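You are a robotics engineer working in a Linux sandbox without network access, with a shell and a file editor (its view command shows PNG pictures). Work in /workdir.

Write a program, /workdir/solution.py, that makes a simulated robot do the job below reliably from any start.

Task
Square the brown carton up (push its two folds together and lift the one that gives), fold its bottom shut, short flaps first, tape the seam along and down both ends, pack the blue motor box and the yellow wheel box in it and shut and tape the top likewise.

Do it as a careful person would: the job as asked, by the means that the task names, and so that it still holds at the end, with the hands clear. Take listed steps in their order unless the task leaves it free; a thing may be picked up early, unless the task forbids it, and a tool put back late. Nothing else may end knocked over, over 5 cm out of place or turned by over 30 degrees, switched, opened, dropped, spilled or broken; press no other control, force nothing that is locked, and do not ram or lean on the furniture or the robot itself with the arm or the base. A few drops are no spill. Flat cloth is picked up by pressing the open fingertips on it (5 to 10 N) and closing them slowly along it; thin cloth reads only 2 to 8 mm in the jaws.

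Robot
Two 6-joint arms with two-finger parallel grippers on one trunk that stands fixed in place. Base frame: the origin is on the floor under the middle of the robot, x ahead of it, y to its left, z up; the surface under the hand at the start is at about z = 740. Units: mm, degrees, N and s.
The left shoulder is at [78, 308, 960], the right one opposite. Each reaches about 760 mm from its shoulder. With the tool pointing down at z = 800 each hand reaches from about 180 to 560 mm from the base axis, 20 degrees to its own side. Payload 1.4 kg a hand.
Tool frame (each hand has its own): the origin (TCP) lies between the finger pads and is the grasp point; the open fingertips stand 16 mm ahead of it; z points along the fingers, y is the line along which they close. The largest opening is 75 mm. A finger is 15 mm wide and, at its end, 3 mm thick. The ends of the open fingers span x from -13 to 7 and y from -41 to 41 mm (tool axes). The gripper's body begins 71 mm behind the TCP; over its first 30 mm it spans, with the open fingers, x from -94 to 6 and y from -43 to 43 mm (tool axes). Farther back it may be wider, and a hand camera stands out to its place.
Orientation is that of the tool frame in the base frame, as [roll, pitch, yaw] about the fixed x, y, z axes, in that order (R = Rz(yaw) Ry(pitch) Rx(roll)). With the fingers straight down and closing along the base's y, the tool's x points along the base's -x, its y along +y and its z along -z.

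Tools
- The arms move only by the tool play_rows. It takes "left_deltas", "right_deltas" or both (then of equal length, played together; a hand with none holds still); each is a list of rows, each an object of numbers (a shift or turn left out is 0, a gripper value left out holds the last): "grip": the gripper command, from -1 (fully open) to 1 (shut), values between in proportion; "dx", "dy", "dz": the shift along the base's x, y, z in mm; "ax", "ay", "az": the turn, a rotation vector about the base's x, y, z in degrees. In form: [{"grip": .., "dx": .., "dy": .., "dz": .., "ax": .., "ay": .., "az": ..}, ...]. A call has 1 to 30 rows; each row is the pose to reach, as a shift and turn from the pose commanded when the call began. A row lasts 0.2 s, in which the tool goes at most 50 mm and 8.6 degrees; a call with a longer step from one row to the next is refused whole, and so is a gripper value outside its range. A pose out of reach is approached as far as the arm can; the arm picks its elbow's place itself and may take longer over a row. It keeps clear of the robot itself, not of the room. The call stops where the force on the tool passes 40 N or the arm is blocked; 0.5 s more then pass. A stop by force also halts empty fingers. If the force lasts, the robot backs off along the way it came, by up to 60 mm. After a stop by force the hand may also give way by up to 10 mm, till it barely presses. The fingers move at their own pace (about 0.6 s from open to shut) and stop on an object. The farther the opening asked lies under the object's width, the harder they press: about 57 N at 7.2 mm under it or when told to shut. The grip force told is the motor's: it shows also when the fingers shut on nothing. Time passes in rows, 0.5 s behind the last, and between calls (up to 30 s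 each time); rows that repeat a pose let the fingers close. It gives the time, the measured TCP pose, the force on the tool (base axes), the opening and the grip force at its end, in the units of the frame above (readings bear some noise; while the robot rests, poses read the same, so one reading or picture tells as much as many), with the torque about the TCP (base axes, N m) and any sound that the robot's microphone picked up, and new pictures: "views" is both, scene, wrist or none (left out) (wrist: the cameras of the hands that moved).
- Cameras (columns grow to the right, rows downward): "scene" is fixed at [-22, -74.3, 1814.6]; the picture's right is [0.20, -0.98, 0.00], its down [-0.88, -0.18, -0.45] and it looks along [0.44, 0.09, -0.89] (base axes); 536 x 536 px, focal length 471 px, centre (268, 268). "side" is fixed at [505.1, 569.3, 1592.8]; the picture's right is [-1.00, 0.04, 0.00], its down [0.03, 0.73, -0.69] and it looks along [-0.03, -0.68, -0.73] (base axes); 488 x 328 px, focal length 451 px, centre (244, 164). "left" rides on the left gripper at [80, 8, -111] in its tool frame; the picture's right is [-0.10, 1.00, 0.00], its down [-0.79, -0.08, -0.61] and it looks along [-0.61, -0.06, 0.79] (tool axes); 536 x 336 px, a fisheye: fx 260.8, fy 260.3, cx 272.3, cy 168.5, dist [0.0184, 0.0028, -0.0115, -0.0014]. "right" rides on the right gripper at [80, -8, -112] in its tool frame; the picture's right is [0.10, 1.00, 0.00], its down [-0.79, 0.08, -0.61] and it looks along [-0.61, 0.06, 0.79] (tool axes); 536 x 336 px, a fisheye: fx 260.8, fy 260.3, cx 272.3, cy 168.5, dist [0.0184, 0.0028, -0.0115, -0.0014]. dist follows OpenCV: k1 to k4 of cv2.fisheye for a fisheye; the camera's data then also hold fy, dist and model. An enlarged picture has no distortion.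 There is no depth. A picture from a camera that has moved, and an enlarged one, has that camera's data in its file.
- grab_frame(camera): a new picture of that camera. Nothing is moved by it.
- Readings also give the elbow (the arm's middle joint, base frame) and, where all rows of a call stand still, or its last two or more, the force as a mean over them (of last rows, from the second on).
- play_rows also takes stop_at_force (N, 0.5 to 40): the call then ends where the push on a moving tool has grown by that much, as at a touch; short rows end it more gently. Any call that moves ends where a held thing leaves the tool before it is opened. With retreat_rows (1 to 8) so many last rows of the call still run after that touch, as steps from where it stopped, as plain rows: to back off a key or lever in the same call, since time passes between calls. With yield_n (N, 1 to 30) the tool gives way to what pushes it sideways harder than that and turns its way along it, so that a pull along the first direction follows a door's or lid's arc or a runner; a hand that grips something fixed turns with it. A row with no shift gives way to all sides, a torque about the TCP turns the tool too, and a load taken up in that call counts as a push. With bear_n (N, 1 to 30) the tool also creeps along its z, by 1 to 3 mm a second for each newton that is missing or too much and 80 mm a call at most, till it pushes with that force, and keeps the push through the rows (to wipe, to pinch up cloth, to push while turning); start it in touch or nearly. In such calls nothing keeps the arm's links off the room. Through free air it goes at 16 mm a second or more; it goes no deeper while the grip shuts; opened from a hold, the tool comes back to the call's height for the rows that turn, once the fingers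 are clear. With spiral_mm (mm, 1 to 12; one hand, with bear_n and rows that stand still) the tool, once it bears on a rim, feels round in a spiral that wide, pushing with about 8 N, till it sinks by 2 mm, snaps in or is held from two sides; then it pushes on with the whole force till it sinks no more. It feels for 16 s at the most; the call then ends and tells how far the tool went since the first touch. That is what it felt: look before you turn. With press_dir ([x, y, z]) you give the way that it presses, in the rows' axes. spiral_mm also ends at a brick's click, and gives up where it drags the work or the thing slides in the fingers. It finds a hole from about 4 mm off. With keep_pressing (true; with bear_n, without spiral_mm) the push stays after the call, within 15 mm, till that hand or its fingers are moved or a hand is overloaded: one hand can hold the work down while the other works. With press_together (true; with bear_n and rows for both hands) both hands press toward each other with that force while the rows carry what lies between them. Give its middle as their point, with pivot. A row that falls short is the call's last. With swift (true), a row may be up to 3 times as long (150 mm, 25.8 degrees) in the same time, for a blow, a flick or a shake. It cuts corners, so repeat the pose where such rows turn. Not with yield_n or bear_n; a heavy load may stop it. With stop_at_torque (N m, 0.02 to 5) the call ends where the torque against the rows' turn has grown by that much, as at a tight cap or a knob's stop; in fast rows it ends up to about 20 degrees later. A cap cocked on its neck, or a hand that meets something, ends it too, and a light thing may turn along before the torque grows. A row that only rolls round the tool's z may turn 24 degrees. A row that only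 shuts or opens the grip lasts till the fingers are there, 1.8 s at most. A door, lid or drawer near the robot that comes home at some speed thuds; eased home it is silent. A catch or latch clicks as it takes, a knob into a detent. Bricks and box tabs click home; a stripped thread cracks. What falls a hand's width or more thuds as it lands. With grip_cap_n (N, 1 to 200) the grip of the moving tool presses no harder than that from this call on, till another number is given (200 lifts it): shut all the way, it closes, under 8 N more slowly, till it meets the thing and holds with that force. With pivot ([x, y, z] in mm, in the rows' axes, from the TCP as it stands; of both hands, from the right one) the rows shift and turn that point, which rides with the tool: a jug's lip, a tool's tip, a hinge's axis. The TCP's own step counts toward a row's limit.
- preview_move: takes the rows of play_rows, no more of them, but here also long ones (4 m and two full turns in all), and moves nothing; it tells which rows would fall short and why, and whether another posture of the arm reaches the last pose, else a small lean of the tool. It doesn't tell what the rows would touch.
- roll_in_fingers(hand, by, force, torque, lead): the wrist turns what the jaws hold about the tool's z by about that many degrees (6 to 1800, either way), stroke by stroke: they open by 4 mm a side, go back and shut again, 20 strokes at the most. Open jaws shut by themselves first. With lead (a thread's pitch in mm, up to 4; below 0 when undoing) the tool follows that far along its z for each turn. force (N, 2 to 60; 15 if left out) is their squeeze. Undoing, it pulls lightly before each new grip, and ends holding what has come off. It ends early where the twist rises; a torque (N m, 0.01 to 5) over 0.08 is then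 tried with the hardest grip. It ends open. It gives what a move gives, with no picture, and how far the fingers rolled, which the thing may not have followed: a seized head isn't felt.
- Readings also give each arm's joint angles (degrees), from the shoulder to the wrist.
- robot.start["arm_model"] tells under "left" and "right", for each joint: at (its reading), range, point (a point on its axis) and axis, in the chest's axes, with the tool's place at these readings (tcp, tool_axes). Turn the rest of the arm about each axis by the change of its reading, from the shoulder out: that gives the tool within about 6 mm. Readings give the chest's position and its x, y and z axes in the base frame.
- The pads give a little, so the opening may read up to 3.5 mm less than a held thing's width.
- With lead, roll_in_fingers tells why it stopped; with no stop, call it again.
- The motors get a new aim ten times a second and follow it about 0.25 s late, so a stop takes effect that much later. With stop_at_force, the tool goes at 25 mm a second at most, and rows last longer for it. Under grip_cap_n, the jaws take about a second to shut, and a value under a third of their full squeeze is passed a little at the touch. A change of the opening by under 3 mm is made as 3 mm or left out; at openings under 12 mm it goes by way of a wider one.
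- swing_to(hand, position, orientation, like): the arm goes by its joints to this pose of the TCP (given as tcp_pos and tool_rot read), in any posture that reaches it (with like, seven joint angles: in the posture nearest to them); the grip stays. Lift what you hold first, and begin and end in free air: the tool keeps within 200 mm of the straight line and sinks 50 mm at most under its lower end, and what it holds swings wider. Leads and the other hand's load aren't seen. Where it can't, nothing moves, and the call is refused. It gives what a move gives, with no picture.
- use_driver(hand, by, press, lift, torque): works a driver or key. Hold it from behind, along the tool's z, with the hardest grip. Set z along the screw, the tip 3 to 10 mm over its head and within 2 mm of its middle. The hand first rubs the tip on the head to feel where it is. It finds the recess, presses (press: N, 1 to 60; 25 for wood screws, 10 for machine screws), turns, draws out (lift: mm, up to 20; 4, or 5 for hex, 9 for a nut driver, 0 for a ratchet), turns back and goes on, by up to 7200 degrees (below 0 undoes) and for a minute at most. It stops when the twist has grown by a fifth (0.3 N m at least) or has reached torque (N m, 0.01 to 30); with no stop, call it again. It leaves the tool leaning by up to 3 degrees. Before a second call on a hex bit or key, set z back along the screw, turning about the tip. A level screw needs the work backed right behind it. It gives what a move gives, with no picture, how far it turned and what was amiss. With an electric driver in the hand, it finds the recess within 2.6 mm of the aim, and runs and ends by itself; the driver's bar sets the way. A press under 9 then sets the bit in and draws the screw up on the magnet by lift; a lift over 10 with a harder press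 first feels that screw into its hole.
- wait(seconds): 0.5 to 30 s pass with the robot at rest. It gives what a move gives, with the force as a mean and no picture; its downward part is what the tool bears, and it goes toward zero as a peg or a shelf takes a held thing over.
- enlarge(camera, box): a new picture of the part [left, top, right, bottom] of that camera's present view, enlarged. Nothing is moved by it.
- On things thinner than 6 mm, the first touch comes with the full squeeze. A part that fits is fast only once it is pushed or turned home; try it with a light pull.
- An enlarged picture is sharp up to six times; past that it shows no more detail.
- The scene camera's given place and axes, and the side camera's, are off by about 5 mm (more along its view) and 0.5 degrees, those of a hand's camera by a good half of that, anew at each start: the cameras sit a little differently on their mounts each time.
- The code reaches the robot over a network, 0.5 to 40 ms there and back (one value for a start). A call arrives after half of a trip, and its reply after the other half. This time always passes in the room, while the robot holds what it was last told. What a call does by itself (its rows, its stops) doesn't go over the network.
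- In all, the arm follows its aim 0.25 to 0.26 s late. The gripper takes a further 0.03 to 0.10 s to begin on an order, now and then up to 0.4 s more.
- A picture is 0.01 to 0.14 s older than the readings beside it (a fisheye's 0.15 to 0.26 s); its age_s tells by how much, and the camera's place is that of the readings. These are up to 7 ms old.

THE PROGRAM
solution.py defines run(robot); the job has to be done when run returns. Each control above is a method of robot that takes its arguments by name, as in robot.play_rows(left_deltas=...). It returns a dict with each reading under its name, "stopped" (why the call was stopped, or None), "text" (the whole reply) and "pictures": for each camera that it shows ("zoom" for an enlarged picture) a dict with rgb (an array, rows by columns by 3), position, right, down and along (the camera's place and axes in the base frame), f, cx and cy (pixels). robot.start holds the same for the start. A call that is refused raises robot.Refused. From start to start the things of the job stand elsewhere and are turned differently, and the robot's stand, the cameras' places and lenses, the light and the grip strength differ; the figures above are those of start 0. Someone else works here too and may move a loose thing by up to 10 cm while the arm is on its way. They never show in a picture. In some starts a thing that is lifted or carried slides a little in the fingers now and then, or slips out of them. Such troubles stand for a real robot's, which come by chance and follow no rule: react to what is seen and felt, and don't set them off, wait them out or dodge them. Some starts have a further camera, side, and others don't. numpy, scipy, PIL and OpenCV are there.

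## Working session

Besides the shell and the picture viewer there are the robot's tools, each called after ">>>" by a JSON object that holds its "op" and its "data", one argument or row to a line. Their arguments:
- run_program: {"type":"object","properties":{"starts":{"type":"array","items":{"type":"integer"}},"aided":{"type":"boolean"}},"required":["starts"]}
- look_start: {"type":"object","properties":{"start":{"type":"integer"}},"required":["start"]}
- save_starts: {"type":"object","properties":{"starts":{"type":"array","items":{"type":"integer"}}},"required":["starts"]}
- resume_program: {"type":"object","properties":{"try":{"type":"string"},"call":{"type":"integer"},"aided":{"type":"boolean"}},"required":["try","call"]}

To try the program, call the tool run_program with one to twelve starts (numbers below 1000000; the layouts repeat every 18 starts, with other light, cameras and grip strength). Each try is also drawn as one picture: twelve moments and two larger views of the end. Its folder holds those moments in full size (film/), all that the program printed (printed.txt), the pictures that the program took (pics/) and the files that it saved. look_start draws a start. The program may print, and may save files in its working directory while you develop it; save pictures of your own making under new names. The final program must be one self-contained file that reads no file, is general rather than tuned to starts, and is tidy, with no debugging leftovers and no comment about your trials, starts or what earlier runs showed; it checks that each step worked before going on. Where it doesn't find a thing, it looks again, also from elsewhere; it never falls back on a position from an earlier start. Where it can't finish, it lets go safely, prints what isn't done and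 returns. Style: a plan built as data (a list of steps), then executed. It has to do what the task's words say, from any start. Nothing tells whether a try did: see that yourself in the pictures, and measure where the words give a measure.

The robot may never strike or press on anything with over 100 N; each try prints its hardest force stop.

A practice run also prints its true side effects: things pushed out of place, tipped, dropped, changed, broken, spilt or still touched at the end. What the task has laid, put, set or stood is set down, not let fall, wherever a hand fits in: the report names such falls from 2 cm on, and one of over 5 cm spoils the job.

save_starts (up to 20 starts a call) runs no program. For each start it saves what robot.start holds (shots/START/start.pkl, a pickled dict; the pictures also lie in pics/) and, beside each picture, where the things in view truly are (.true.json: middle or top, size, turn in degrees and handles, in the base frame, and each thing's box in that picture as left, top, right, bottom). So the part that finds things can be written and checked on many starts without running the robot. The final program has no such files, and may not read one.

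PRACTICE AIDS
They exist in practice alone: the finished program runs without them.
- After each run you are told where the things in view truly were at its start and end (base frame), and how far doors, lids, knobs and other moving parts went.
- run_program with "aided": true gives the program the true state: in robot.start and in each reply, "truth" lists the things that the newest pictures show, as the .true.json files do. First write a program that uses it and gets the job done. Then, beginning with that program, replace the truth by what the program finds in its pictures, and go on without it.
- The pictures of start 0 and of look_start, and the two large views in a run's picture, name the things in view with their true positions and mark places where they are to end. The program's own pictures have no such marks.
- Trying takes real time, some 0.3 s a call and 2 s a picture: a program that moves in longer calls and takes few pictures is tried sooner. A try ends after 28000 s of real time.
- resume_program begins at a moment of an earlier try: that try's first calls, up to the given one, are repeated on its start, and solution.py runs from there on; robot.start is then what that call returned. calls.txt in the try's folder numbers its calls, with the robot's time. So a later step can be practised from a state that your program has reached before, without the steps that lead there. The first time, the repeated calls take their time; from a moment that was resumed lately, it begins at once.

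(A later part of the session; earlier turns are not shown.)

```bash
cd /workdir && cat src/10_geometry.py src/20_arm.py src/30_plan.py src/40_hands.py
```

```text
import math
from collections import namedtuple

import cv2
import numpy as np
from scipy.spatial.transform import Rotation

# ----------------------------------------------------------------------------------------- geometry
# Lengths are in mm, angles in degrees and forces in N, all in the base frame.

D2R = math.pi / 180
UP = np.array([0.0, 0.0, 1.0])
FLAT = np.array([1.0, 1.0, 0.0])
TABLE = 740.0


def vec(*values):
    return np.array(values, float)


def size(v):
    return np.linalg.norm(v, axis=-1)


def unit(v):
    v = np.asarray(v, float)
    return v / (size(v)[..., None] + 1e-12)


def dot(a, b):
    return np.sum(a * b, -1)


def sin(angle):
    return np.sin(np.multiply(angle, D2R))


def cos(angle):
    return np.cos(np.multiply(angle, D2R))


def atan2(y, x):
    return np.arctan2(y, x) / D2R


def wrap(angle, period=360):
    return (angle + period / 2) % period - period / 2


def mix(a, b, angle):
    """The direction a, turned by an angle towards the direction b at right angles to it."""
    return a * cos(angle)[..., None] + b * sin(angle)[..., None]


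def heading(angle):
    return mix(vec(1, 0, 0), vec(0, 1, 0), angle)


def bearing(v):
    return atan2(v[..., 1], v[..., 0])


def turn(rotvec):
    rotvec = np.asarray(rotvec, float)
    return Rotation.from_rotvec(rotvec.reshape(-1, 3) * D2R).as_matrix().reshape(rotvec.shape + (3,))


def turn_between(start, end):
    return Rotation.from_matrix(end @ start.T).as_rotvec() / D2R


def axes(z, x):
    """The orientation whose z axis is z and whose x axis is as near to x as it can be."""
    z = unit(z)
    x = unit(x - z * dot(x, z))
    return np.column_stack([x, np.cross(z, x), z])


Solid = namedtuple('Solid', 'centre axes half')


def block(centre, yaw, *lengths):
    return Solid(centre, turn(UP * yaw), vec(*lengths) / 2)


def distance(points, solids):
    """Signed distance from each point to the nearest solid."""
    flat = points.reshape(-1, 3).astype(np.float32)
    best = np.full(len(flat), 500, np.float32)
    for centre, R, half in solids:
        x, y, z = np.abs(R.T.astype(np.float32) @ flat.T - (centre @ R).astype(np.float32)[:, None]) \
            - half.astype(np.float32)[:, None]
        outside = np.sqrt(np.maximum(x, 0) ** 2 + np.maximum(y, 0) ** 2 + np.maximum(z, 0) ** 2)
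        np.minimum(best, outside + np.minimum(np.maximum(np.maximum(x, y), z), 0), out=best)
    return best.reshape(points.shape[:-1])


def search(cost, start, spread, rounds=10, crowd=120, shrink=0.72):
    """Minimises a cost that rates many candidates at once, by a narrowing random search."""
    noise = np.random.default_rng(0)
    best = np.atleast_2d(np.asarray(start, float))
    for i in range(rounds):
        parents = best[noise.integers(len(best), size=crowd)]
        tried = np.vstack([best, parents + noise.normal(size=parents.shape) * spread * shrink ** i])
        best = tried[np.argsort(cost(tried))[:4]]
    return best[0]


# ---------------------------------------------------------------------------------------- arm model

SIDE = {'left': 1.0, 'right': -1.0}
OTHER = {'left': 'right', 'right': 'left'}
MOUNT = {hand: vec(60, 300 * side, 960) for hand, side in SIDE.items()}
LOWEST, HIGHEST = vec(-148, -88, 22, -88, 2, -118), vec(173, 118, 175, 88, 178, 118)
SHOULDER, UPPER_ARM, FOREARM, CRANK, WRIST = 20.0, 264.0, 252.2, 13.76, 74.0
TOOL = vec(44.5, 0, 166.1)
STIFFNESS = vec(245, 240, 135, 17, 15, 10) * 1000 * D2R    # N mm for each degree
WIDEST = 75.0
TIP = vec(2, 0, 12)                                        # middle of the shut fingers' end
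TRUNK = [block(vec(25, 0, 865), 0, 270, 840, 64), block(vec(-60, 0, 1350), 0, 90, 90, 1000)] \
    + [block(mount - UP * 20, 0, 110, 110, 130) for mount in MOUNT.values()]

# The hand as balls (x, y, z, radius) in the tool frame; a finger's y counts from its pad.
FINGER = np.array([(x, y, z, r) for xs, y, z, r in (
    ((2, -8), 3, -6, 5), ((2, -12, -26), 4, -22, 6), ((0, -21, -42), 9, -41, 10),
    ((-5, -30, -55, -78), 15, -61, 15)) for x in xs], float)
PALM = np.array([(x, y, -83, 14) for x in (-7, -32, -57, -81) for y in (-31, 0, 31)] + [
    (-44.5, 0, -112, 31), (-44.5, 0, -140, 32),
    (10, 0, -115, 13), (35, 0, -117, 13), (60, 0, -120, 13), (87, 0, -123, 19)], float)
# The arm as balls: after which joint, how far towards the next one, radius.
LIMBS = ((1, 0.6, 45), (1, 1.0, 52), (2, 0.25, 42), (2, 0.5, 42), (2, 0.75, 42), (2, 1.0, 45),
         (3, 0.5, 42), (4, 0.0, 35), (4, 0.5, 34), (4, 1.0, 36))

Chain = namedtuple('Chain', 'tcp R origins axes')


def chain(hand, q):
    """Tool pose, joint origins and joint axes for joint angles."""
    side = SIDE[hand]
    q = np.moveaxis(np.asarray(q, float), -1, 0)
    out = heading(-side * q[0])
    across = np.cross(UP, out)
    pitch = q[1] + q[2] + q[3]
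    shoulder = MOUNT[hand] + SHOULDER * out
    elbow = shoulder + UPPER_ARM * mix(UP, out, q[1])
    wrist = elbow + FOREARM * mix(UP, out, q[1] + q[2] - CRANK)
    hub = wrist + WRIST * mix(UP, out, pitch)
    under = mix(UP, out, pitch + 90)
    z = mix(mix(UP, out, pitch), across, side * (q[4] - 90))
    x = mix(under, np.cross(z, under), -side * q[5])
    R = np.stack([x, np.cross(z, x), z], -1)
    motor = hub - 72 * under
    return Chain(hub + R @ TOOL, R, np.stack([MOUNT[hand] + 0 * out, shoulder, elbow, wrist, motor, hub], -2),
                 np.stack([-side * UP + 0 * out, across, across, across, -side * under, -side * z], -2))


def joints(hand, tcp, R):
    """Joint angles for a tool pose, and how much farther the arm could stretch."""
    side = SIDE[hand]
    hub = tcp - R @ TOOL - MOUNT[hand]
    out = unit(hub * FLAT)
    x, z = R[..., 0], R[..., 2]
    pitch = atan2(dot(z, out), z[..., 2]) % 360
    ahead = dot(hub, out) - SHOULDER - WRIST * sin(pitch)
    above = hub[..., 2] - WRIST * cos(pitch)
    span = np.hypot(ahead, above)
    bend = np.arccos(np.clip((span ** 2 - UPPER_ARM ** 2 - FOREARM ** 2) / (2 * UPPER_ARM * FOREARM), -1, 1)) / D2R
    lift = atan2(ahead, above) - atan2(FOREARM * sin(bend), UPPER_ARM + FOREARM * cos(bend))
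    swing = np.arcsin(np.clip(dot(z, np.cross(UP, out)), -1, 1)) / D2R
    under = mix(UP, out, pitch + 90)
    roll = atan2(dot(np.cross(under, x), z), dot(under, x))
    q = np.stack([-side * bearing(hub), lift, bend + CRANK, pitch - lift - bend - CRANK,
                  90 + side * swing, -side * roll], -1)
    return q, UPPER_ARM + FOREARM - span


def give(links, at, force):
    """How far the soft joints must be told beyond their angles to push with a force at a point."""
    return dot(np.cross(links.axes, at[..., None, :] - links.origins), force[..., None, :]) / STIFFNESS


def slack(q):
    return np.minimum(q - LOWEST, HIGHEST - q).min(-1)


def hull(links, width, load=()):
    """Centres and radii of balls that cover the hand, what it holds and the arm."""
    fingers = [(FINGER + vec(0, width / 2, 0, 0)) * vec(1, sign, 1, 1) for sign in (1, -1)]
    balls = np.vstack(fingers + [PALM, np.reshape(load, (-1, 4))])
    centres = links.tcp[..., None, :] + balls[:, :3] @ np.swapaxes(links.R, -1, -2)
    o = links.origins
    limbs = np.stack([o[..., k, :] * (1 - u) + o[..., k + 1, :] * u for k, u, _ in LIMBS], -2)
    return np.concatenate([centres, limbs], -2), np.append(balls[:, 3], [r for _, _, r in LIMBS])


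def arm_solids(hand, q, width=WIDEST):
    """An arm as an obstacle for the other one."""
    links = chain(hand, q)
    parts = [Solid(links.tcp + links.R @ vec(*centre), links.R, vec(*half)) for centre, half in (
        ((-10, 0, -8), (20, width / 2 + 10, 24)), ((-42, 0, -62), (52, max(45, width / 2 + 30), 32)),
        ((-44, 0, -135), (32, 32, 45)), ((50, 0, -120), (55, 20, 20)))]
    for k in (1, 2, 3, 4):
        a, b = links.origins[k:k + 2]
        parts.append(Solid((a + b) / 2, axes(b - a, links.axes[3]), vec(38, 38, size(b - a) / 2 + 32)))
    return parts


def moved(hand, q, by):
    """Joint angles for the same tool pose, shifted."""
    links = chain(hand, q)
    return joints(hand, links.tcp + by, links.R)[0]


# ---------------------------------------------------------------------------------- motion planning

# One station of a stroke: where the working point of the hand is, the tool's usual orientation there,
# the force with which it pushes, the jaws' opening, the shape that the work has by then, and the share
# of the stroke's freedom to lean that applies there.
Station = namedtuple('Station', 'at R push width solids loose', defaults=(0 * UP, 0.0, (), 1.0))
Stroke = namedtuple('Stroke', 'q at point widths margin cost')


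def shortfall(margin, wanted):
    return np.maximum(wanted - margin, 0) ** 2 + 12 * np.maximum(-margin, 0) ** 2


def aim(hand, stations, room, point=TIP, lean=(0, 0, 0), drift=1.0, loath=0.002, load=(), weight=None, rounds=10):
    """Joint commands for a stroke. The tool may depart from its usual orientation by up to lean about
    its own axes, so as to keep within the joints' ranges and clear of the room; drift is how much
    that departure may change along the stroke. Weight is (tool point, N) of what the hand carries."""
    at, usual, push = (np.array([station[k] for station in stations], float) for k in range(3))
    along = np.linspace(-1, 1, len(stations))[:, None] * drift
    lean = vec(*lean) * vec(*(station.loose for station in stations))[:, None]

    def rate(choice):
        away = choice[:, None, :3] + choice[:, None, 3:] * along
        tilt = away[..., :2] / np.maximum(size(away[..., :2]), 1)[..., None]
        away = np.concatenate([tilt, np.clip(away[..., 2:], -1, 1)], -1) * lean
        R = usual @ turn(away * FLAT) @ turn(away * UP)
        q, stretch = joints(hand, at - R @ point, R)
        links = chain(hand, q)
        told = q + give(links, at, push)
        if weight:
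            told = told + give(links, links.tcp + links.R @ weight[0], UP * weight[1])
        free = np.minimum(np.minimum(slack(q), slack(told)), 0.6 * stretch)
        far, near = [], []
        for k, station in enumerate(stations):
            centres, radii = hull(Chain(*(part[:, k] for part in links)), station.width, load)
            above = centres[..., 2] - radii - TABLE + 24 * (radii < 11)
            far.append(np.minimum(distance(centres, room) - radii, above + 8).min(-1))
            near.append((distance(centres, station.solids) - radii).min(-1))
        far, near = np.stack(far, 1), np.stack(near, 1)
        cost = (shortfall(free, 12) + 0.5 * shortfall(0.6 * stretch, 12) + shortfall(far / 2, 12)
                + shortfall(near, 12) + loath * dot(away * vec(1, 1, 0.4), away)).mean(1) \
            + 0.002 * (np.diff(q, axis=1) ** 2).sum((1, 2))
        return told, np.minimum(free, np.minimum(far, near + 3)).min(1), cost

    choice = np.zeros(6)
    if lean.any():
        choice = search(lambda c: rate(c)[2], choice, vec(0.6, 0.6, 0.5, 0.2, 0.2, 0.15), rounds)
    told, margin, cost = rate(choice[None])
    return Stroke(told[0], at, point, [station.width for station in stations], margin[0], cost[0])


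def apart(strokes):
    """The least clearance between the arms while they play their strokes in step."""
    left, right = strokes['left'], strokes['right']
    balls = [hull(chain('left', q), width) for q, width in zip(left.q, left.widths)]
    return min((distance(centres, arm_solids('right', q, width)) - radii).min()
               for (centres, radii), q, width in zip(balls, right.q, right.widths))


def route(hand, start, goal, room, width, load=()):
    """A curve in joint space through free air, and its least clearance away from its ends."""
    t = np.linspace(0, 1, 31)[:, None]
    wanted = np.minimum(45, 8 + 300 * np.minimum(t, 1 - t))[:, 0]

    def rate(bulge):
        q = start + (goal - start) * t + 3 * t * (1 - t) * ((1 - t) * bulge[:, None, :6] + t * bulge[:, None, 6:])
        centres, radii = hull(chain(hand, q), width, load)
        clear = (np.minimum(distance(centres, room), centres[..., 2] - TABLE) - radii).min(-1)
        travel = size(np.diff(centres[:, :, 0], axis=1)).sum(1)
        cost = (shortfall(clear, wanted) + 10 * shortfall(slack(q), 6)).mean(1) \
            + 0.01 * travel + 0.001 * dot(bulge, bulge)
        return q, clear, cost

    bulge = np.zeros(12)
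    if (rate(bulge[None])[1][0] < 0.8 * wanted).any():
        raised = [np.tile(vec(0, -25, 5, 0, 0, 0) * k, 2) for k in range(3)]
        bulge = search(lambda b: rate(b)[2], raised, 20, rounds=9, crowd=70, shrink=0.78)
    q, clear, _ = rate(bulge[None])
    return q[0], clear[0, 3:-3].min()


# -------------------------------------------------------------------------------------------- hands

class Trouble(Exception):
    """A step did not go as it should."""


class Hands:
    """Plays joint paths as rows, and keeps the readings and the commanded poses."""

    def __init__(self, robot):
        self.robot = robot
        self.read = dict(robot.start)
        self.told = {hand: self.pose(hand) for hand in SIDE}
        self.heard = ''

    def pose(self, hand):
        return (np.array(self.read[hand + '_tcp_pos'], float),
                Rotation.from_euler('xyz', self.read[hand + '_tool_rot'], degrees=True).as_matrix())

    def place(self, hand, point):
        tcp, R = self.pose(hand)
        return tcp + R @ point

    def lag(self, hand):
        return self.pose(hand)[0] - self.told[hand][0]

    def q(self, hand):
        return joints(hand, *self.told[hand])[0]

    def width(self, hand):
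        return self.read[hand + '_width']

    def note(self, reply):
        self.read.update(reply)
        self.heard += ''.join(line for line in reply['text'].split('\n') if line.startswith('heard'))

    def wait(self, seconds):
        self.note(self.robot.wait(seconds=seconds))

    def send(self, rows, grip=None, **options):
        """Plays lists of tool poses, one pose a row."""
        for first in range(0, len(next(iter(rows.values()))), 30):
            call = {}
            for hand, poses in rows.items():
                tcp, R = self.told[hand]
                call[hand + '_deltas'] = [
                    dict(zip(('dx', 'dy', 'dz', 'ax', 'ay', 'az'), map(float, [*(p - tcp), *turn_between(R, Q)])),
                         **({} if grip is None else {'grip': float(grip)})) for p, Q in poses[first:first + 30]]
            reply = self.robot.play_rows(**call, **options)
            self.note(reply)
            if reply['stopped'] or 'out of reach' in reply['text']:
                for hand in SIDE if 'measured one' in reply['text'] else rows:
                    self.told[hand] = self.pose(hand)
                raise Trouble(reply['stopped'] or 'a pose was out of reach')
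            for hand, poses in rows.items():
                self.told[hand] = poses[first:first + 30][-1]

    def follow(self, paths, pace=10, rest=0):
        """Moves the hands in step through lists of joint angles, by at most pace mm a row."""
        goals = {hand: chain(hand, np.reshape(path, (-1, 6))) for hand, path in paths.items()}
        rows = {hand: [self.told[hand]] for hand in paths}
        for k in range(len(next(iter(goals.values())).tcp)):
            legs = {hand: (*rows[hand][-1], goal.tcp[k] - rows[hand][-1][0],
                           turn_between(rows[hand][-1][1], goal.R[k])) for hand, goal in goals.items()}
            count = math.ceil(max(max(size(shift) / pace, size(twist) / min(7, 2 + pace / 4), 1e-3)
                                  for _, _, shift, twist in legs.values()))
            for hand, (p, R, shift, twist) in legs.items():
                rows[hand] += [(p + shift * i / count, turn(twist * i / count) @ R) for i in range(1, count + 1)]
        self.send({hand: poses[1:] + poses[-1:] * rest for hand, poses in rows.items()})

    def shift(self, shifts, pace=10, rest=0):
        self.follow({hand: joints(hand, self.told[hand][0] + by, self.told[hand][1])[0]
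                     for hand, by in shifts.items()}, pace, rest)

    def jaws(self, hands, width, **options):
        self.send({hand: [self.told[hand]] * 4 for hand in hands}, 1 - 2 * width / WIDEST, **options)
```

```bash
cd /workdir && cat src/50_things.py src/60_strokes.py
```

```text
# ------------------------------------------------------------------------------------------- things

HALF_LONG, HALF_WIDE, CARD, FLAP = 120.0, 85.0, 4.0, 86.0     # inside, to the hinges
WALL = 94.0                                                    # between a short wall's two hinges
RIM = {'bottom': TABLE + FLAP + CARD - 1 + WALL, 'top': TABLE + CARD + 1 + WALL}


class Placed:
    """A thing with a centre on the floor plan and a yaw, which is the way of its long axis."""

    @property
    def along(self):
        return heading(self.yaw)

    @property
    def across(self):
        return heading(self.yaw - 90)

    def at(self, along=0.0, across=0.0, height=0.0):
        return self.centre + along * self.along + across * self.across + (TABLE + height) * UP


class Sleeve(namedtuple('Sleeve', 'centre yaw angle'), Placed):
    """The carton lying on a long wall, whose middle is the centre. Its long axis points to the left;
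    the short walls stand at an angle, 2 when it is flat and 90 when it is square."""
    BREADTH = 2 * FLAP + WALL + 2 * CARD

    def corner(self, end, raised):
        """A crease: end is 1 for the left one and -1 for the right one."""
        return self.at(end * HALF_LONG, 0, CARD) + raised * 2 * HALF_WIDE * mix(-self.along, UP, self.angle)

    def bulk(self):
        lean, height = 2 * HALF_WIDE * cos(self.angle), 2 * HALF_WIDE * sin(self.angle) + 2 * CARD
        return [block(self.at(-lean / 2, 0, height / 2), self.yaw,
                      2 * (HALF_LONG + CARD) + abs(lean), self.BREADTH, height)]


class Carton(namedtuple('Carton', 'centre yaw end short long', defaults=(0.0, 0.0)), Placed):
    """The squared carton, standing with its bottom or top end up. Its long axis points to the left;
    short and long are the angles of the upper flaps."""

    @property
    def rim(self):
        return RIM[self.end]

    @property
    def lid(self):
        return self.centre + UP * (self.rim + 2 * CARD)

    def hinge(self, kind, side):
        """Middle of an upper flap's hinge, and the level direction in which the flap folds."""
        if kind == 'short':
            return self.centre + side * HALF_LONG * self.along + self.rim * UP, -side * self.along
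        return self.centre + side * HALF_WIDE * self.across + (self.rim + CARD) * UP, -side * self.across

    def solids(self):
        parts = []
        for kind, breadth, angle in (('short', 2 * HALF_WIDE, self.short), ('long', 2 * HALF_LONG, self.long)):
            for side in (1, -1):
                hinge, inward = self.hinge(kind, side)
                drop = hinge[2] - TABLE
                parts.append(Solid(hinge - inward * CARD / 2 - UP * drop / 2, axes(UP, inward),
                                   vec(CARD / 2, breadth / 2 + CARD, drop / 2)))
                R = axes(mix(UP, inward, angle), mix(UP, inward, angle + 90))
                parts.append(Solid(hinge + R @ vec(-CARD / 2, 0, FLAP / 2), R, vec(CARD, breadth - 6, FLAP) / 2))
        return parts

    def shaft(self):
        """The open carton as a well with thick sides."""
        height = self.rim + CARD + FLAP - TABLE
        return [block(hinge * FLAT - inward * 50 + UP * (TABLE + height / 2), bearing(inward), 100, 400, height)
                for kind in ('short', 'long') for hinge, inward in (self.hinge(kind, side) for side in (1, -1))]

    def bulk(self):
        height = self.rim + 2 * CARD + FLAP * max(cos(self.long), cos(self.short), 0) - TABLE
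        return [block(self.centre + UP * (TABLE + height / 2), self.yaw,
                      2 * (HALF_LONG + CARD), 2 * (HALF_WIDE + CARD), height)]


class Box(namedtuple('Box', 'centre yaw lengths'), Placed):
    def bulk(self):
        return [block(self.centre + UP * (TABLE + self.lengths[2] / 2), self.yaw, *self.lengths)]


BOXES = {'blue motor box': (85.0, 52.0, 48.0), 'yellow wheel box': (75.0, 50.0, 40.0)}


class Grip(namedtuple('Grip', 'hand flip pitch offset twist roll', defaults=(0, 0))):
    """A hold across a box's width: the tool is pitched about the jaws' line, shifted along the box,
    and, where nothing else reaches, twisted or rolled a little."""

    @property
    def cost(self):
        return 0.004 * self.pitch ** 2 + 0.02 * self.offset ** 2 + 0.15 * self.twist ** 2 + 0.25 * self.roll ** 2

    def pose(self, box):
        R = turn(UP * (box.yaw + self.flip + self.twist)) @ turn(vec(self.roll, 0, 0)) @ axes(-UP, vec(1, 0, 0))
        return box.at(self.offset * cos(self.flip), 0, box.lengths[2] - 10), R @ turn(vec(0, self.pitch, 0))

    def load(self, box):
        tcp, R = self.pose(box)
        return np.array([(*((box.at(s, 0, box.lengths[2] / 2) - tcp) @ R), 32) for s in (-20, 20)])

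# The tape gun in its own frame: x from the handle to the head, z along the roll's axle.
GUN_HEIGHT = TABLE + 29
BOSS = TABLE + 69                                              # height of the TCP on the roll's boss
HUB, ROLLER, GUN_MASS = vec(36, 8.5, 0), vec(141.5, -50.5, 0), vec(25, 0, 0)
GUN_GRIP, GUN_TOOL = vec(-38, -17, -3), axes(mix(-UP, vec(1, 0, 0), 15), vec(1, 0, 0))
GUN_WEIGHT, GUN_WIDTH = 4.0, 22.0


def in_hand(point):
    """A point of the held gun in the tool frame."""
    return (point - GUN_GRIP) @ GUN_TOOL


GUN_LOAD = np.array([(*in_hand(vec(x, y, z)), r) for x, y, z, r in (
    (-138, -17, -3, 19), (-105, -17, -3, 19), (-72, -17, -3, 19), (36, 8.5, 0, 56), (90, -25, 0, 34),
    (141.5, -50.5, -18, 12), (141.5, -50.5, 18, 12))])


class Gun(namedtuple('Gun', 'centre yaw')):
    """The tape gun, lying on its side."""

    def place(self, point):
        return self.centre + UP * GUN_HEIGHT + turn(UP * self.yaw) @ point

    def bulk(self):
        return [block(self.place(vec(*middle)), self.yaw, *lengths) for middle, lengths in (
            ((36, 8.5, -2), (104, 104, 54)), ((-88, -17, -5), (130, 24, 44)), ((115, -35, 0), (80, 56, 56)))]


class Bench(namedtuple('Bench', 'foot inward')):
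    """The table, given by the middle of the board's foot and the way from the front edge to it."""
    BOARD, DEPTH, LENGTH = 400.0, 600.0, 1200.0
    # From the board's foot, inward and to the left: back wall, left wall, its shelf and brackets, cabinet.
    AROUND = (((210, -1500, 0), (400, 1500, 2000)), ((-1500, 630, 0), (400, 900, 2000)),
              ((-465, 515, 1215), (200, 700, 1260)), ((-420, 580, 1030), (200, 700, 1215)),
              ((-700, -1200, 0), (200, -790, 2000)))

    def inset(self, points):
        """How far points lie behind the table's front edge."""
        return dot((points - self.foot) * FLAT, self.inward) + self.BOARD

    def margin(self, points):
        """How far points lie from the nearest edge of the table."""
        aside = np.abs(dot(points - self.foot, np.cross(UP, self.inward)))
        return np.minimum(np.minimum(self.inset(points), self.DEPTH - self.inset(points)), self.LENGTH / 2 - aside)

    def bulk(self):
        R = axes(mix(UP, self.inward, 20), self.inward)
        level = turn(UP * bearing(self.inward))
        return [Solid(self.foot + UP * TABLE + R @ vec(30, 0, 140), R, vec(32, 214, 145))] \
            + [Solid(self.foot + level @ (vec(*low) + high) / 2, level, (vec(*high) - low) / 2) for low, high in self.AROUND]


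# ------------------------------------------------------------------------------------------ strokes
# Each function plans one manipulation for the things as they stand, and moves nothing.

def leaning(hand, at, z):
    """A tool orientation with the camera turned towards the arm's mount, or down."""
    return axes(z, unit((MOUNT[hand] - at) * FLAT) - 0.8 * UP)


def outward(hand, at):
    return unit((at - MOUNT[hand]) * FLAT)


def total(strokes):
    return sum(stroke.cost for stroke in strokes.values())


def between(start, goal):
    """The poses of a thing on its way over the table."""
    count = 2 + int(max(abs(goal.yaw - start.yaw) / 15, size(goal.centre - start.centre) / 60))
    return [start._replace(centre=start.centre * (1 - u) + goal.centre * u, yaw=start.yaw * (1 - u) + goal.yaw * u)
            for u in np.linspace(0, 1, count)]


def grasp_stroke(room, box, grip):
    """The open jaws come down over a box, and rise with it. Played backwards it sets the box down."""
    tcp, R = grip.pose(box)
    return aim(grip.hand, [Station(tcp - R[:, 2] * back + UP * rise, R, width=WIDEST, solids=box.bulk())
                           for back, rise in ((45, 40), (30, 8), (0, 0), (0, 15), (0, 75))], room, 0 * UP)


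def pack_stroke(room, carton, box, grip, first):
    """Sets a box down beside the carton's middle line; the first one is then pushed to the wall."""
    opening = box.lengths[1] + 10
    moves = [(12 if first else -14, rise, opening) for rise in (205, 150, 100, 50, 10, -2)]
    if first:
        moves += [(12, 36, opening), (-26, 36, 0), (-26, 10, 0), (28, 10, 0), (15, 40, 0)]
    moves += [(0 if first else -14, rise, moves[-1][2]) for rise in (100, 185)]
    strokes = []
    for flip in (0, 180):
        tcp, R = grip.pose(Box(carton.centre + 14 * carton.along, carton.yaw + flip, box.lengths))
        strokes.append(aim(grip.hand, [
            Station(tcp + carton.across * side + UP * (2 * CARD + rise), R, width=width, solids=carton.shaft(),
                    loose=np.interp(rise, (50, 205), (0, 1))) for side, rise, width in moves],
            room, 0 * UP, lean=(28, 28, 0), drift=0, rounds=4))
    return min(strokes, key=lambda stroke: stroke.cost)


def press_stroke(room, hand, poses, spot, rounds):
    """Shut finger tips press on a spot of the flat carton and take it along through its poses."""
    points = [pose.at(*spot, np.interp(spot[0], (-50, 120), (14, 8))) for pose in poses]
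    moves = [(points[0] + 50 * UP, 0 * UP), (points[0] + 12 * UP, 0 * UP), (points[0], -6 * UP)] \
        + [(point, 3 * unit(point - last) - 6 * UP) for last, point in zip(points, points[1:])] \
        + [(points[-1] + 50 * UP, 0 * UP)]
    return aim(hand, [Station(at, leaning(hand, at, -UP), push) for at, push in moves], room, vec(2, 0, 16),
               lean=(14, 14, 110), rounds=rounds)


def slide_strokes(room, flat, goal):
    """Two hands, well apart, shift and turn the flat carton; where only one reaches it, that one shifts it."""
    spots = [(along, across) for along in (-115, -50, 20, 85) for across in (-100, -35, 35, 100)]

    def options(poses):
        return {hand: [(press_stroke(room, hand, poses, spot, 3), vec(*spot)) for spot in spots
                       if max(radius(hand, pose.at(*spot)) for pose in poses) < 600] for hand in SIDE}

    poses = between(flat, goal)
    found = options(poses)
    pairs = sorted(((left.cost + right.cost + 0.01 * over(220, size(a - b)), k, j)
                    for k, (left, a) in enumerate(found['left']) for j, (right, b) in enumerate(found['right'])
                    if size(a - b) > 140))
    for _, k, j in pairs[:6]:
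        strokes = {hand: press_stroke(room, hand, poses, found[hand][i][1], 8) for hand, i in zip(SIDE, (k, j))}
        if min(stroke.margin for stroke in strokes.values()) > 2 and apart(strokes) > 15:
            return strokes
    poses = between(flat, flat._replace(centre=goal.centre))
    singles = [(stroke.cost + 0.002 * dot(spot, spot), hand, spot) for hand, found in options(poses).items()
               for stroke, spot in found]
    if not singles:
        raise Trouble('the flat carton is out of reach')
    _, hand, spot = min(singles, key=lambda single: single[0])
    return {hand: press_stroke(room, hand, poses, spot, 8)}


def anvil_stroke(room, flat, force=22):
    """The shut left fingers stand on the table and stop the left fold."""
    R = axes(mix(-UP, -flat.along, 35), -flat.across)
    moves = [(25, 60, 0, 0), (16, 22, 0, 0), (14, 3, 0, 10), (14, 3, 0.4 * force, 12), (14, 3, 0.75 * force, 14),
             (14, 3, 0.75 * force, 14), (14, 3, 0.75 * force, 14), (14, 3, 2, 8), (35, 12, 0, 0), (100, 70, 0, 0)]
    return aim('left', [Station(flat.at(HALF_LONG + gap, 0, rise), R, -push * flat.along - down * UP)
                        for gap, rise, push, down in moves], room, vec(2, 0, 14), lean=(0, 45, 20), drift=0, rounds=6)


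PAD_EDGE = vec(2, -WIDEST / 2, 16)
# Angle of the short walls, how far the finger is inside the arc of the fold, force along the arc.
RAISING = [(32, 0, 4), (48, 0, 3), (64, 3, 2.5), (78, 8, 2), (90, 15, 2), (102, 22, 2), (113, 28, 1.5), (124, 30, 1.5),
           (134, 30, 2)]


def raise_stroke(room, flat, force=22):
    """The edge of the right hand's outer pad pushes the right fold, lifts it and carries it over."""
    R = axes(mix(-UP, flat.along, 22), -flat.across)
    fold = flat.corner(-1, 1) * FLAT + TABLE * UP
    stations = [Station(fold - gap * flat.along + rise * UP, R, push * flat.along - down * UP, WIDEST)
                for gap, rise, push, down in ((25, 60, 0, 0), (14, 20, 0, 0), (14, 0, 0, 5), (14, 11, 0, 0),
                                              (0, 16, force / 2, 0), (0, 23, force, 0), (-1, 42, force, force / 14),
                                              (-8, 76, force, force / 6))]
    for angle, inside, push in RAISING:
        at = flat._replace(angle=angle).corner(-1, 1) - inside * UP
        stations.append(Station(at, R, push * flat.along, WIDEST))
    stations += [Station(flat._replace(angle=angle).corner(-1, 1) + rise * UP - gap * flat.along, R, width=WIDEST)
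                 for angle, gap, rise in ((110, 5, -20), (92, 15, 0), (90, 30, 40))]
    return aim('right', stations, room, PAD_EDGE, lean=(0, 30, 12), drift=1, rounds=6)


def couple_strokes(room, carton, yaw):
    """Two finger tips push on opposite walls, off their middles, and so turn the carton."""
    way = np.sign(yaw - carton.yaw)
    steps = np.linspace(carton.yaw, yaw, 2 + int(abs(yaw - carton.yaw) / 12))

    def station(hand, long_wall, angle, gap=0, rise=0):
        now, side = carton._replace(yaw=angle), SIDE[hand]
        if long_wall:
            inward = -side * way * now.across
            at = side * 92 * now.along - inward * (HALF_WIDE + CARD + 3 + gap)
        else:
            inward = -side * now.along
            at = -side * way * 60 * now.across - inward * (HALF_LONG + CARD + 3 + gap)
        at = carton.centre + at + UP * (carton.rim - 25 + rise)
        return Station(at, leaning(hand, at, inward + 0.7 * outward(hand, at) - UP), 0.5 * inward, 0, now.solids())

    moves = [(steps[0], 45, 30), (steps[0], 20)] + [(angle,) for angle in steps] + [(yaw, 20), (yaw, 45, 30)]
    return min(({hand: aim(hand, [station(hand, long_wall, *move) for move in moves], room, lean=(50, 50, 110))
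                 for hand in SIDE} for long_wall in (False, True)), key=total)


def pin_path(pin, yaw, top, goal, goal_yaw, force):
    """Close in on a pin, lift it to the height top, carry it over to the goal and let go."""
    return [(pin + 40 * UP, yaw, 45, 0), (pin, yaw, 18, 0), (pin, yaw, 0, 0), (pin, yaw, 0, force),
            (pin + 40 * UP, yaw, 0, force), (pin * FLAT + top * UP, yaw, 0, force),
            (goal * FLAT + top * UP, goal_yaw, 0, force), (goal, goal_yaw, 0, force), (goal, goal_yaw, 0, 0),
            (goal, goal_yaw, 20, 0), (goal + 30 * UP, goal_yaw, 50, 0)]


def swing_strokes(room, pins):
    """Two finger tips hold the carton by its end walls like an axle. Pins are (point, yaw, gap, force)."""
    strokes = {}
    for hand, side in SIDE.items():
        stations = []
        for at, yaw, gap, force in pins:
            inward = -side * heading(yaw)
            stations.append(Station(at - inward * (HALF_LONG + CARD + 2 + gap),
                                    axes(inward, -heading(yaw - 90)), force * inward))
        strokes[hand] = aim(hand, stations, room, lean=(14, 14, 120), rounds=14)
    return strokes


# Angle of the flap, distance from the hinge, gap, force, tilt of the tool.
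SHORT_FOLD = [(0, 125, 25, 0, 25), (0, 68, 14, 0, 25), (0, 68, 0, 0, 25), (15, 68, 0, 2.5, 25), (30, 68, 0, 2.5, 25),
              (45, 66, 0, 2.5, 25), (60, 62, 0, 2.5, 25), (75, 58, 0, 3, 25), (90, 52, 0, 3, 25),
              (107, 48, 0, 4, 20), (125, 48, 0, 5, 10), (140, 48, 0, 6, 5), (152, 48, 0, 6, 0)]
SHORT_LEAVE = [(107, 48, 0, 0, 20), (70, 55, 0, 0, 25), (25, 115, 0, 0, 25)]


def short_strokes(room, carton):
    """The edge of one pad folds each short flap in, and on past level so that it stays there.
    At the top the boxes lie under the left one, which therefore stops sooner."""
    strokes = {}
    for hand, side in SIDE.items():
        hinge, inward = carton.hinge('short', side)
        stations = []
        for k, (angle, reach, gap, force, tilt) in enumerate(SHORT_FOLD + SHORT_LEAVE):
            if carton.end == 'top' and hand == 'left' and angle > 115:
                angle, force, tilt = 115, 5, 15
            normal = mix(UP, inward, angle + 90)
            at = hinge + reach * mix(UP, inward, angle) - (CARD + gap) * normal - 18 * carton.across
            pitch = np.interp(at[2] - carton.rim, (0, 70), (0, 15))
            R = axes(mix(mix(-UP, inward, tilt), carton.across, pitch), -carton.across)
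            shape = carton._replace(short=angle if k < len(SHORT_FOLD) else max(angle, 85))
            stations.append(Station(at, R, force * normal, 40, shape.solids()))
        strokes[hand] = aim(hand, stations, room, vec(0, 20 * side, 16), lean=(14, 25, 25))
    return strokes


LONG_FOLD = [(0, 70, 55, 0), (0, 64, 20, 0), (0, 64, 0, 0), (8, 65, 0, 4), (20, 67, 0, 4.5), (33, 68, 0, 4.5),
             (46, 66, 0, 4.5), (60, 63, 0, 4.5), (75, 60, 0, 4.5), (91, 55, 0, 6), (91, 55, 0, 15)]
LONG_LEAVE = [(60, 60, 0, 0), (35, 80, 0, 0), (10, 100, 30, 0)]


def long_stroke(room, carton, hand, shift=0):
    """Shut finger tips fold a long flap in, and keep to their own side of the seam."""
    between = block(carton.centre + UP * (carton.rim + 330), carton.yaw, 500, 10, 500)
    hinge, inward = carton.hinge('long', SIDE[hand])
    stations = []
    for k, (angle, reach, gap, force) in enumerate(LONG_FOLD + LONG_LEAVE):
        normal = mix(UP, inward, angle + 90)
        at = hinge + reach * mix(UP, inward, angle) - (CARD + 3 + gap) * normal + shift * carton.along
        shape = carton._replace(short=90, long=angle if k < len(LONG_FOLD) else max(angle, 53))
        stations.append(Station(at, leaning(hand, at, inward + 0.5 * outward(hand, at) - UP), force * normal, 0,
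                                shape.solids() + [between]))
    return aim(hand, stations, room, lean=(35, 35, 110))


def hold_stroke(room, carton):
    """One left finger keeps its short flap down near the hinge, while the other one braces the carton
    against the push of the right hand."""
    hinge, inward = carton.hinge('short', 1)
    at = hinge + 26 * inward + (HALF_WIDE + CARD) * carton.across + UP * CARD
    moves = [(110, 70, 18, 0, 0), (35, 20, 18, 0, 0), (18, 0, 15, 0, 0), (-2, 0, 15, 8, 0)] \
        + [(-2, 0, min(gap, 15), 8, force * cos(angle)) for angle, _, gap, force in LONG_FOLD[1:]]
    return aim('left', [Station(at + UP * rise - inward * back + carton.across * gap, axes(mix(-UP, inward, 45), -UP),
                                -down * UP - brace * carton.across, 50) for rise, back, gap, down, brace in moves],
               room, vec(7, 25, 16), lean=(0, 15, 0), drift=0, rounds=4)


def steady_strokes(room, carton):
    """The left hand holds the long flaps down for taping: first with a finger on each flap, then,
    once the tape holds the far half, with shut fingers beside the seam."""
    def stations(moves, across, swing, pitch, width):
        R = axes(mix(-UP, -mix(carton.along, carton.across, swing), pitch), -UP)
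        return [Station(carton.lid + s * carton.along + across * carton.across + rise * UP, R, -force * UP, width)
                for s, rise, force in moves]

    point = vec(7, 0, 16)
    return (aim('left', stations([(30, 90, 0), (30, 40, 2), (30, 0, 5), (30, 0, 18), (30, 0, 3), (35, 25, 0)],
                                 0, 0, 55, WIDEST), room, point, lean=(0, 8, 0), drift=0, rounds=4),
            aim('left', stations([(30, 25, 0), (10, 0, 2), (10, 0, 18), (10, 0, 0), (20, 60, 0)],
                                 68, 45, 65, 0), room, point, lean=(12, 12, 15), drift=0, rounds=5))


# The roller's way: place along the seam, height over the lid, direction of the surface (0 far wall,
# 90 lid, 180 near wall), force, attitude of the gun, pull, distance of the roller's axle.
TAPE_FAR = [(-160, -30, 0, 0, 355, 0, 12), (-144, -60, 0, 0, 356, 0, 12), (-124, -60, 0, 0, 356, 0, 12),
            (-124, -60, 0, 5, 356, 0, 12), (-124, -8, 0, 5, 356, 1, 12)] \
    + [(-116, -8, k, 5 + k / 45, 356 - k / 15, 1, 20) for k in range(15, 91, 15)] \
    + [(-70, 0, 90, 7, 347, 1, 12), (-25, 0, 90, 7, 345, 1, 12)]
TAPE_NEAR = [(40, 0, 90, 7, 332, 1, 12), (105, 0, 90, 7, 320, 1, 12), (116, 0, 90, 4, 318, 1, 12),
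             (138, 0, 90, 4, 316, 1, 12), (124, -16, 180, 0, 315, 1, 12), (124, -16, 180, 5, 315, 1, 12),
             (124, -62, 180, 5, 314, 1, 12)]
TAPE_CUT = [(124, -62, 180, 5, 326, 0, 12), (124, -62, 180, 5, 336, 0, 12), (124, -62, 180, 0, 336, 0, 12),
            (150, -50, 180, 0, 332, 0, 12), (160, 20, 180, 0, 330, 0, 12)]


def tape_stroke(room, carton):
    """The gun rolls the tape up the far wall, along the seam and down the near wall, and tilts to cut."""
    along, axle = carton.along, -carton.across
    stations = []
    for s, z, surface, force, attitude, pull, radius in TAPE_FAR + TAPE_NEAR + TAPE_CUT:
        normal, head = mix(-along, UP, surface), mix(-UP, along, attitude)
        R = np.column_stack([head, np.cross(axle, head), axle]) @ GUN_TOOL
        stations.append(Station(carton.lid + s * along + z * UP + radius * normal, R,
                                pull * mix(UP, along, surface) - force * normal, GUN_WIDTH))
    return aim('right', stations, room, in_hand(ROLLER), load=GUN_LOAD, weight=(in_hand(GUN_MASS), GUN_WEIGHT))


def gun_stroke(room, gun, held):
    """The right hand comes down on the gun's handle, or rises from it with the gun."""
    R = turn(UP * gun.yaw) @ GUN_TOOL
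    return aim('right', [Station(gun.place(GUN_GRIP) + UP * rise, R, width=45) for rise in (70, 12, 0)], room, 0 * UP,
               weight=(in_hand(GUN_MASS), GUN_WEIGHT) if held else None)


def drag_stroke(room, gun, goal):
    """The right hand takes the lying gun by the boss of its roll and drags it to another place."""
    path = between(gun, goal)
    moves = [(gun, 70, 50), (gun, 18, 50), (gun, -4, 50)] + [(pose, 1, 27) for pose in path] + [(goal, 70, 50)]
    midway = path[len(path) // 2]
    facing = bearing(MOUNT['right'] - midway.place(HUB)) - midway.yaw
    return aim('right', [Station(pose.place(HUB) * FLAT + UP * (BOSS + rise), axes(-UP, heading(facing + pose.yaw)),
                                 width=width) for pose, rise, width in moves],
               room, 0 * UP, lean=(0, 0, 110), drift=0, rounds=6)
```

```bash
cd /workdir && cat src/65_places.py
```

```text
# ------------------------------------------------------------------------------------------- places
# Where the work is done, chosen so that both arms reach it and have room.

def radius(hand, at):
    return size((at - MOUNT[hand]) * FLAT)


def over(value, limit):
    return np.maximum(value - limit, 0) ** 2


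def lattice(centre, reach, step):
    offsets = np.arange(-reach, reach + 1, step)
    return centre * FLAT + np.array([(x, y, 0) for x in offsets for y in offsets])


def outline(solids):
    """Points all over the floor plan of some blocks."""
    spread = np.array([(x, y, 0) for x in np.linspace(-1, 1, 7) for y in np.linspace(-1, 1, 5)])
    return np.vstack([centre + (spread * half) @ R.T for centre, R, half in solids])


def elbow_room(sleeve):
    """The patch of table that squaring the carton up takes."""
    return block(sleeve.at(-HALF_WIDE), sleeve.yaw, 2 * (HALF_LONG + HALF_WIDE + 65), sleeve.BREADTH + 40, 300)


def in_the_way(thing, solids):
    return distance(outline(thing.bulk()), solids).min() < 0


def square_yaw(at):
    """The yaw at which the two ends of the carton are equally well within reach."""
    return bearing(outward('left', at) + outward('right', at)) + 88


def work_place(room, bench):
    """The centre at which the carton is to stand, and its yaw for taping."""
    spots = lattice(vec(480, -70, 0), 150, 15)
    rough = 0.06 * over(135, bench.inset(spots)) + 0.006 * over(radius('left', spots), 490) \
        + 0.006 * over(radius('right', spots), 480) + 0.05 * over(455, spots[:, 0]) + 0.002 * over(bench.inset(spots), 200)
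    options = []
    for k in np.argsort(rough)[:24]:
        for skew in (-18, -10, -3, 4):
            yaw = bearing(MOUNT['left'] - spots[k]) + skew
            strokes = [tape_stroke(room, Carton(spots[k], yaw, end)) for end in RIM]
            options.append((rough[k] + sum(stroke.cost for stroke in strokes) + 0.08 * (skew - 2) ** 2, k, yaw))
    _, k, yaw = min(options)
    return spots[k], yaw


def opening_place(room, bench, work, flat, boxes):
    """Where the flat carton is to lie while it is squared up and lifted."""
    options = []
    for centre in lattice(work + vec(0, 45, 0), 105, 15):
        for skew in (-8, -4, 0, 4):
            sleeve = flat._replace(centre=centre, yaw=square_yaw(centre) + skew)
            left, right = sleeve.corner(1, 0), sleeve.corner(-1, 1)
            cost = 0.1 * skew ** 2 + 0.0006 * size(centre - work) ** 2 + 0.0002 * size(centre - flat.centre) ** 2 \
                + 0.05 * over(60, bench.inset(left)) + 0.05 * over(105, bench.inset(centre)) \
                + 0.01 * over(radius('left', left), 590) + 0.02 * over(330, radius('right', right)) \
                + 0.02 * over(400, centre[0]) + 0.1 * over(30, distance(outline(sleeve.bulk()), room).min()) \
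                + 0.02 * over(110, distance(right + 40 * UP, room)) \
                + 25 * sum(in_the_way(box, [elbow_room(sleeve)]) for box in boxes)
            options.append((cost, len(options), sleeve))
    return min((cost + anvil_stroke(room, sleeve).cost + raise_stroke(room, sleeve).cost, k, sleeve)
               for cost, k, sleeve in sorted(options)[:24:3])[2]


def gun_place(room, bench, work, gun):
    """A place near the gun's own at which it lies so that the right hand can pick it up for taping."""
    options = []
    for hub in lattice(gun.place(HUB), 160, 40):
        for skew in (65, 80, 95, 110):
            yaw = bearing(hub - MOUNT['right']) + skew
            goal = Gun(hub - turn(UP * yaw) @ HUB, yaw)
            way = outline([solid for pose in between(gun, goal) for solid in pose.bulk()])
            cost = 0.0004 * size(hub - gun.place(HUB) * FLAT) ** 2 + 0.002 * (yaw - gun.yaw) ** 2 \
                + 0.05 * over(90, bench.margin(hub)) + 0.1 * over(25, distance(way, room).min()) \
                + 0.02 * over(240, size((outline(goal.bulk()) - work) * FLAT).min()) \
                + 0.01 * over(290, radius('right', goal.place(GUN_GRIP))) + 0.01 * over(radius('right', hub), 430)
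            options.append((cost, len(options), goal))
    options = [(cost + gun_stroke(room, goal, False).cost, k, goal) for cost, k, goal in sorted(options)[:60]]
    return min((cost + drag_stroke(room, gun, goal).cost, k, goal) for cost, k, goal in sorted(options)[:8])[2]


def packing_grips(room, carton, box, first):
    """The holds with which a box can be lowered into the carton, each with its stroke."""
    grips = [Grip(hand, 0, pitch, offset) for hand in SIDE if radius(hand, carton.centre) < 570
             for pitch in (0, -8, 8, 16) for offset in (0, -14, 14)]
    options = [(grip, pack_stroke(room, carton, box, grip, first)) for grip in grips]
    return [(grip, stroke) for grip, stroke in options if stroke.margin > -3]


def best_packing(room, box, options):
    """The best of these holds for the box as it lies: its cost, the hold, and its two strokes."""
    plans = [(grip, grasp_stroke(room, box, grip), pack) for held, pack in options
             for grip in (held, held._replace(flip=180))]
    return min(((grip.cost + grasp.cost + pack.cost, grip, grasp, pack) for grip, grasp, pack in plans
                if grasp.margin > 4), key=lambda plan: plan[0], default=None)


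def best_hop(room, bench, box, needed, packers):
    """The hold and the place for moving a box off the needed patches and within reach of a hand that can
    pack it, or at least nearer to that."""
    spots = lattice(vec(350, -100, 0), 750, 25)
    spots = spots[(bench.margin(spots) > 55) & (size(spots - box.centre) > 50)
                  & (distance(spots + UP * (TABLE + 5), room) > 65)]
    low = spots + UP * (TABLE + 25)
    rough = np.min([0.01 * over(radius(hand, spots), 430) + 0.02 * over(260, radius(hand, spots)) for hand in packers], 0) \
        + 150 * (distance(low, needed) < 55) + 0.02 * over(90, np.maximum(distance(low, needed), 55)) \
        + 0.02 * over(100, distance(low, room)) + 0.02 * over(170, distance(low, TRUNK)) \
        + 0.02 * over(80, bench.margin(spots)) + 0.01 * size(spots - box.centre)
    plans = []
    for hand in SIDE:
        grips = [Grip(hand, flip, pitch, 0, *skew) for flip in (0, 180) for pitch in range(-54, 55, 9)
                 for skew in ((0, 0), (14, 0), (-14, 0), (0, 14), (0, -14))]
        grasps = [(grip, grasp_stroke(room, box, grip)) for grip in grips]
        grasps = sorted((pair for pair in grasps if pair[1].margin > 4), key=lambda pair: pair[0].cost + pair[1].cost)
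        for grip, grasp in grasps[:3]:
            reach = 450 + 4 * abs(grip.pitch)
            for k in np.argsort(rough + 0.1 * over(radius(hand, spots), reach))[:24:2]:
                for skew in range(0, 360, 30):
                    goal = box._replace(centre=spots[k], yaw=bearing(spots[k] - MOUNT[hand]) + skew)
                    lay = grasp_stroke(room, goal, grip)
                    if lay.margin > 4:
                        awkward = 30 * sin(skew) ** 2
                        plans.append((rough[k] + grip.cost + grasp.cost + lay.cost + awkward, grip, goal))
    return min(plans, key=lambda plan: plan[0], default=None)
```

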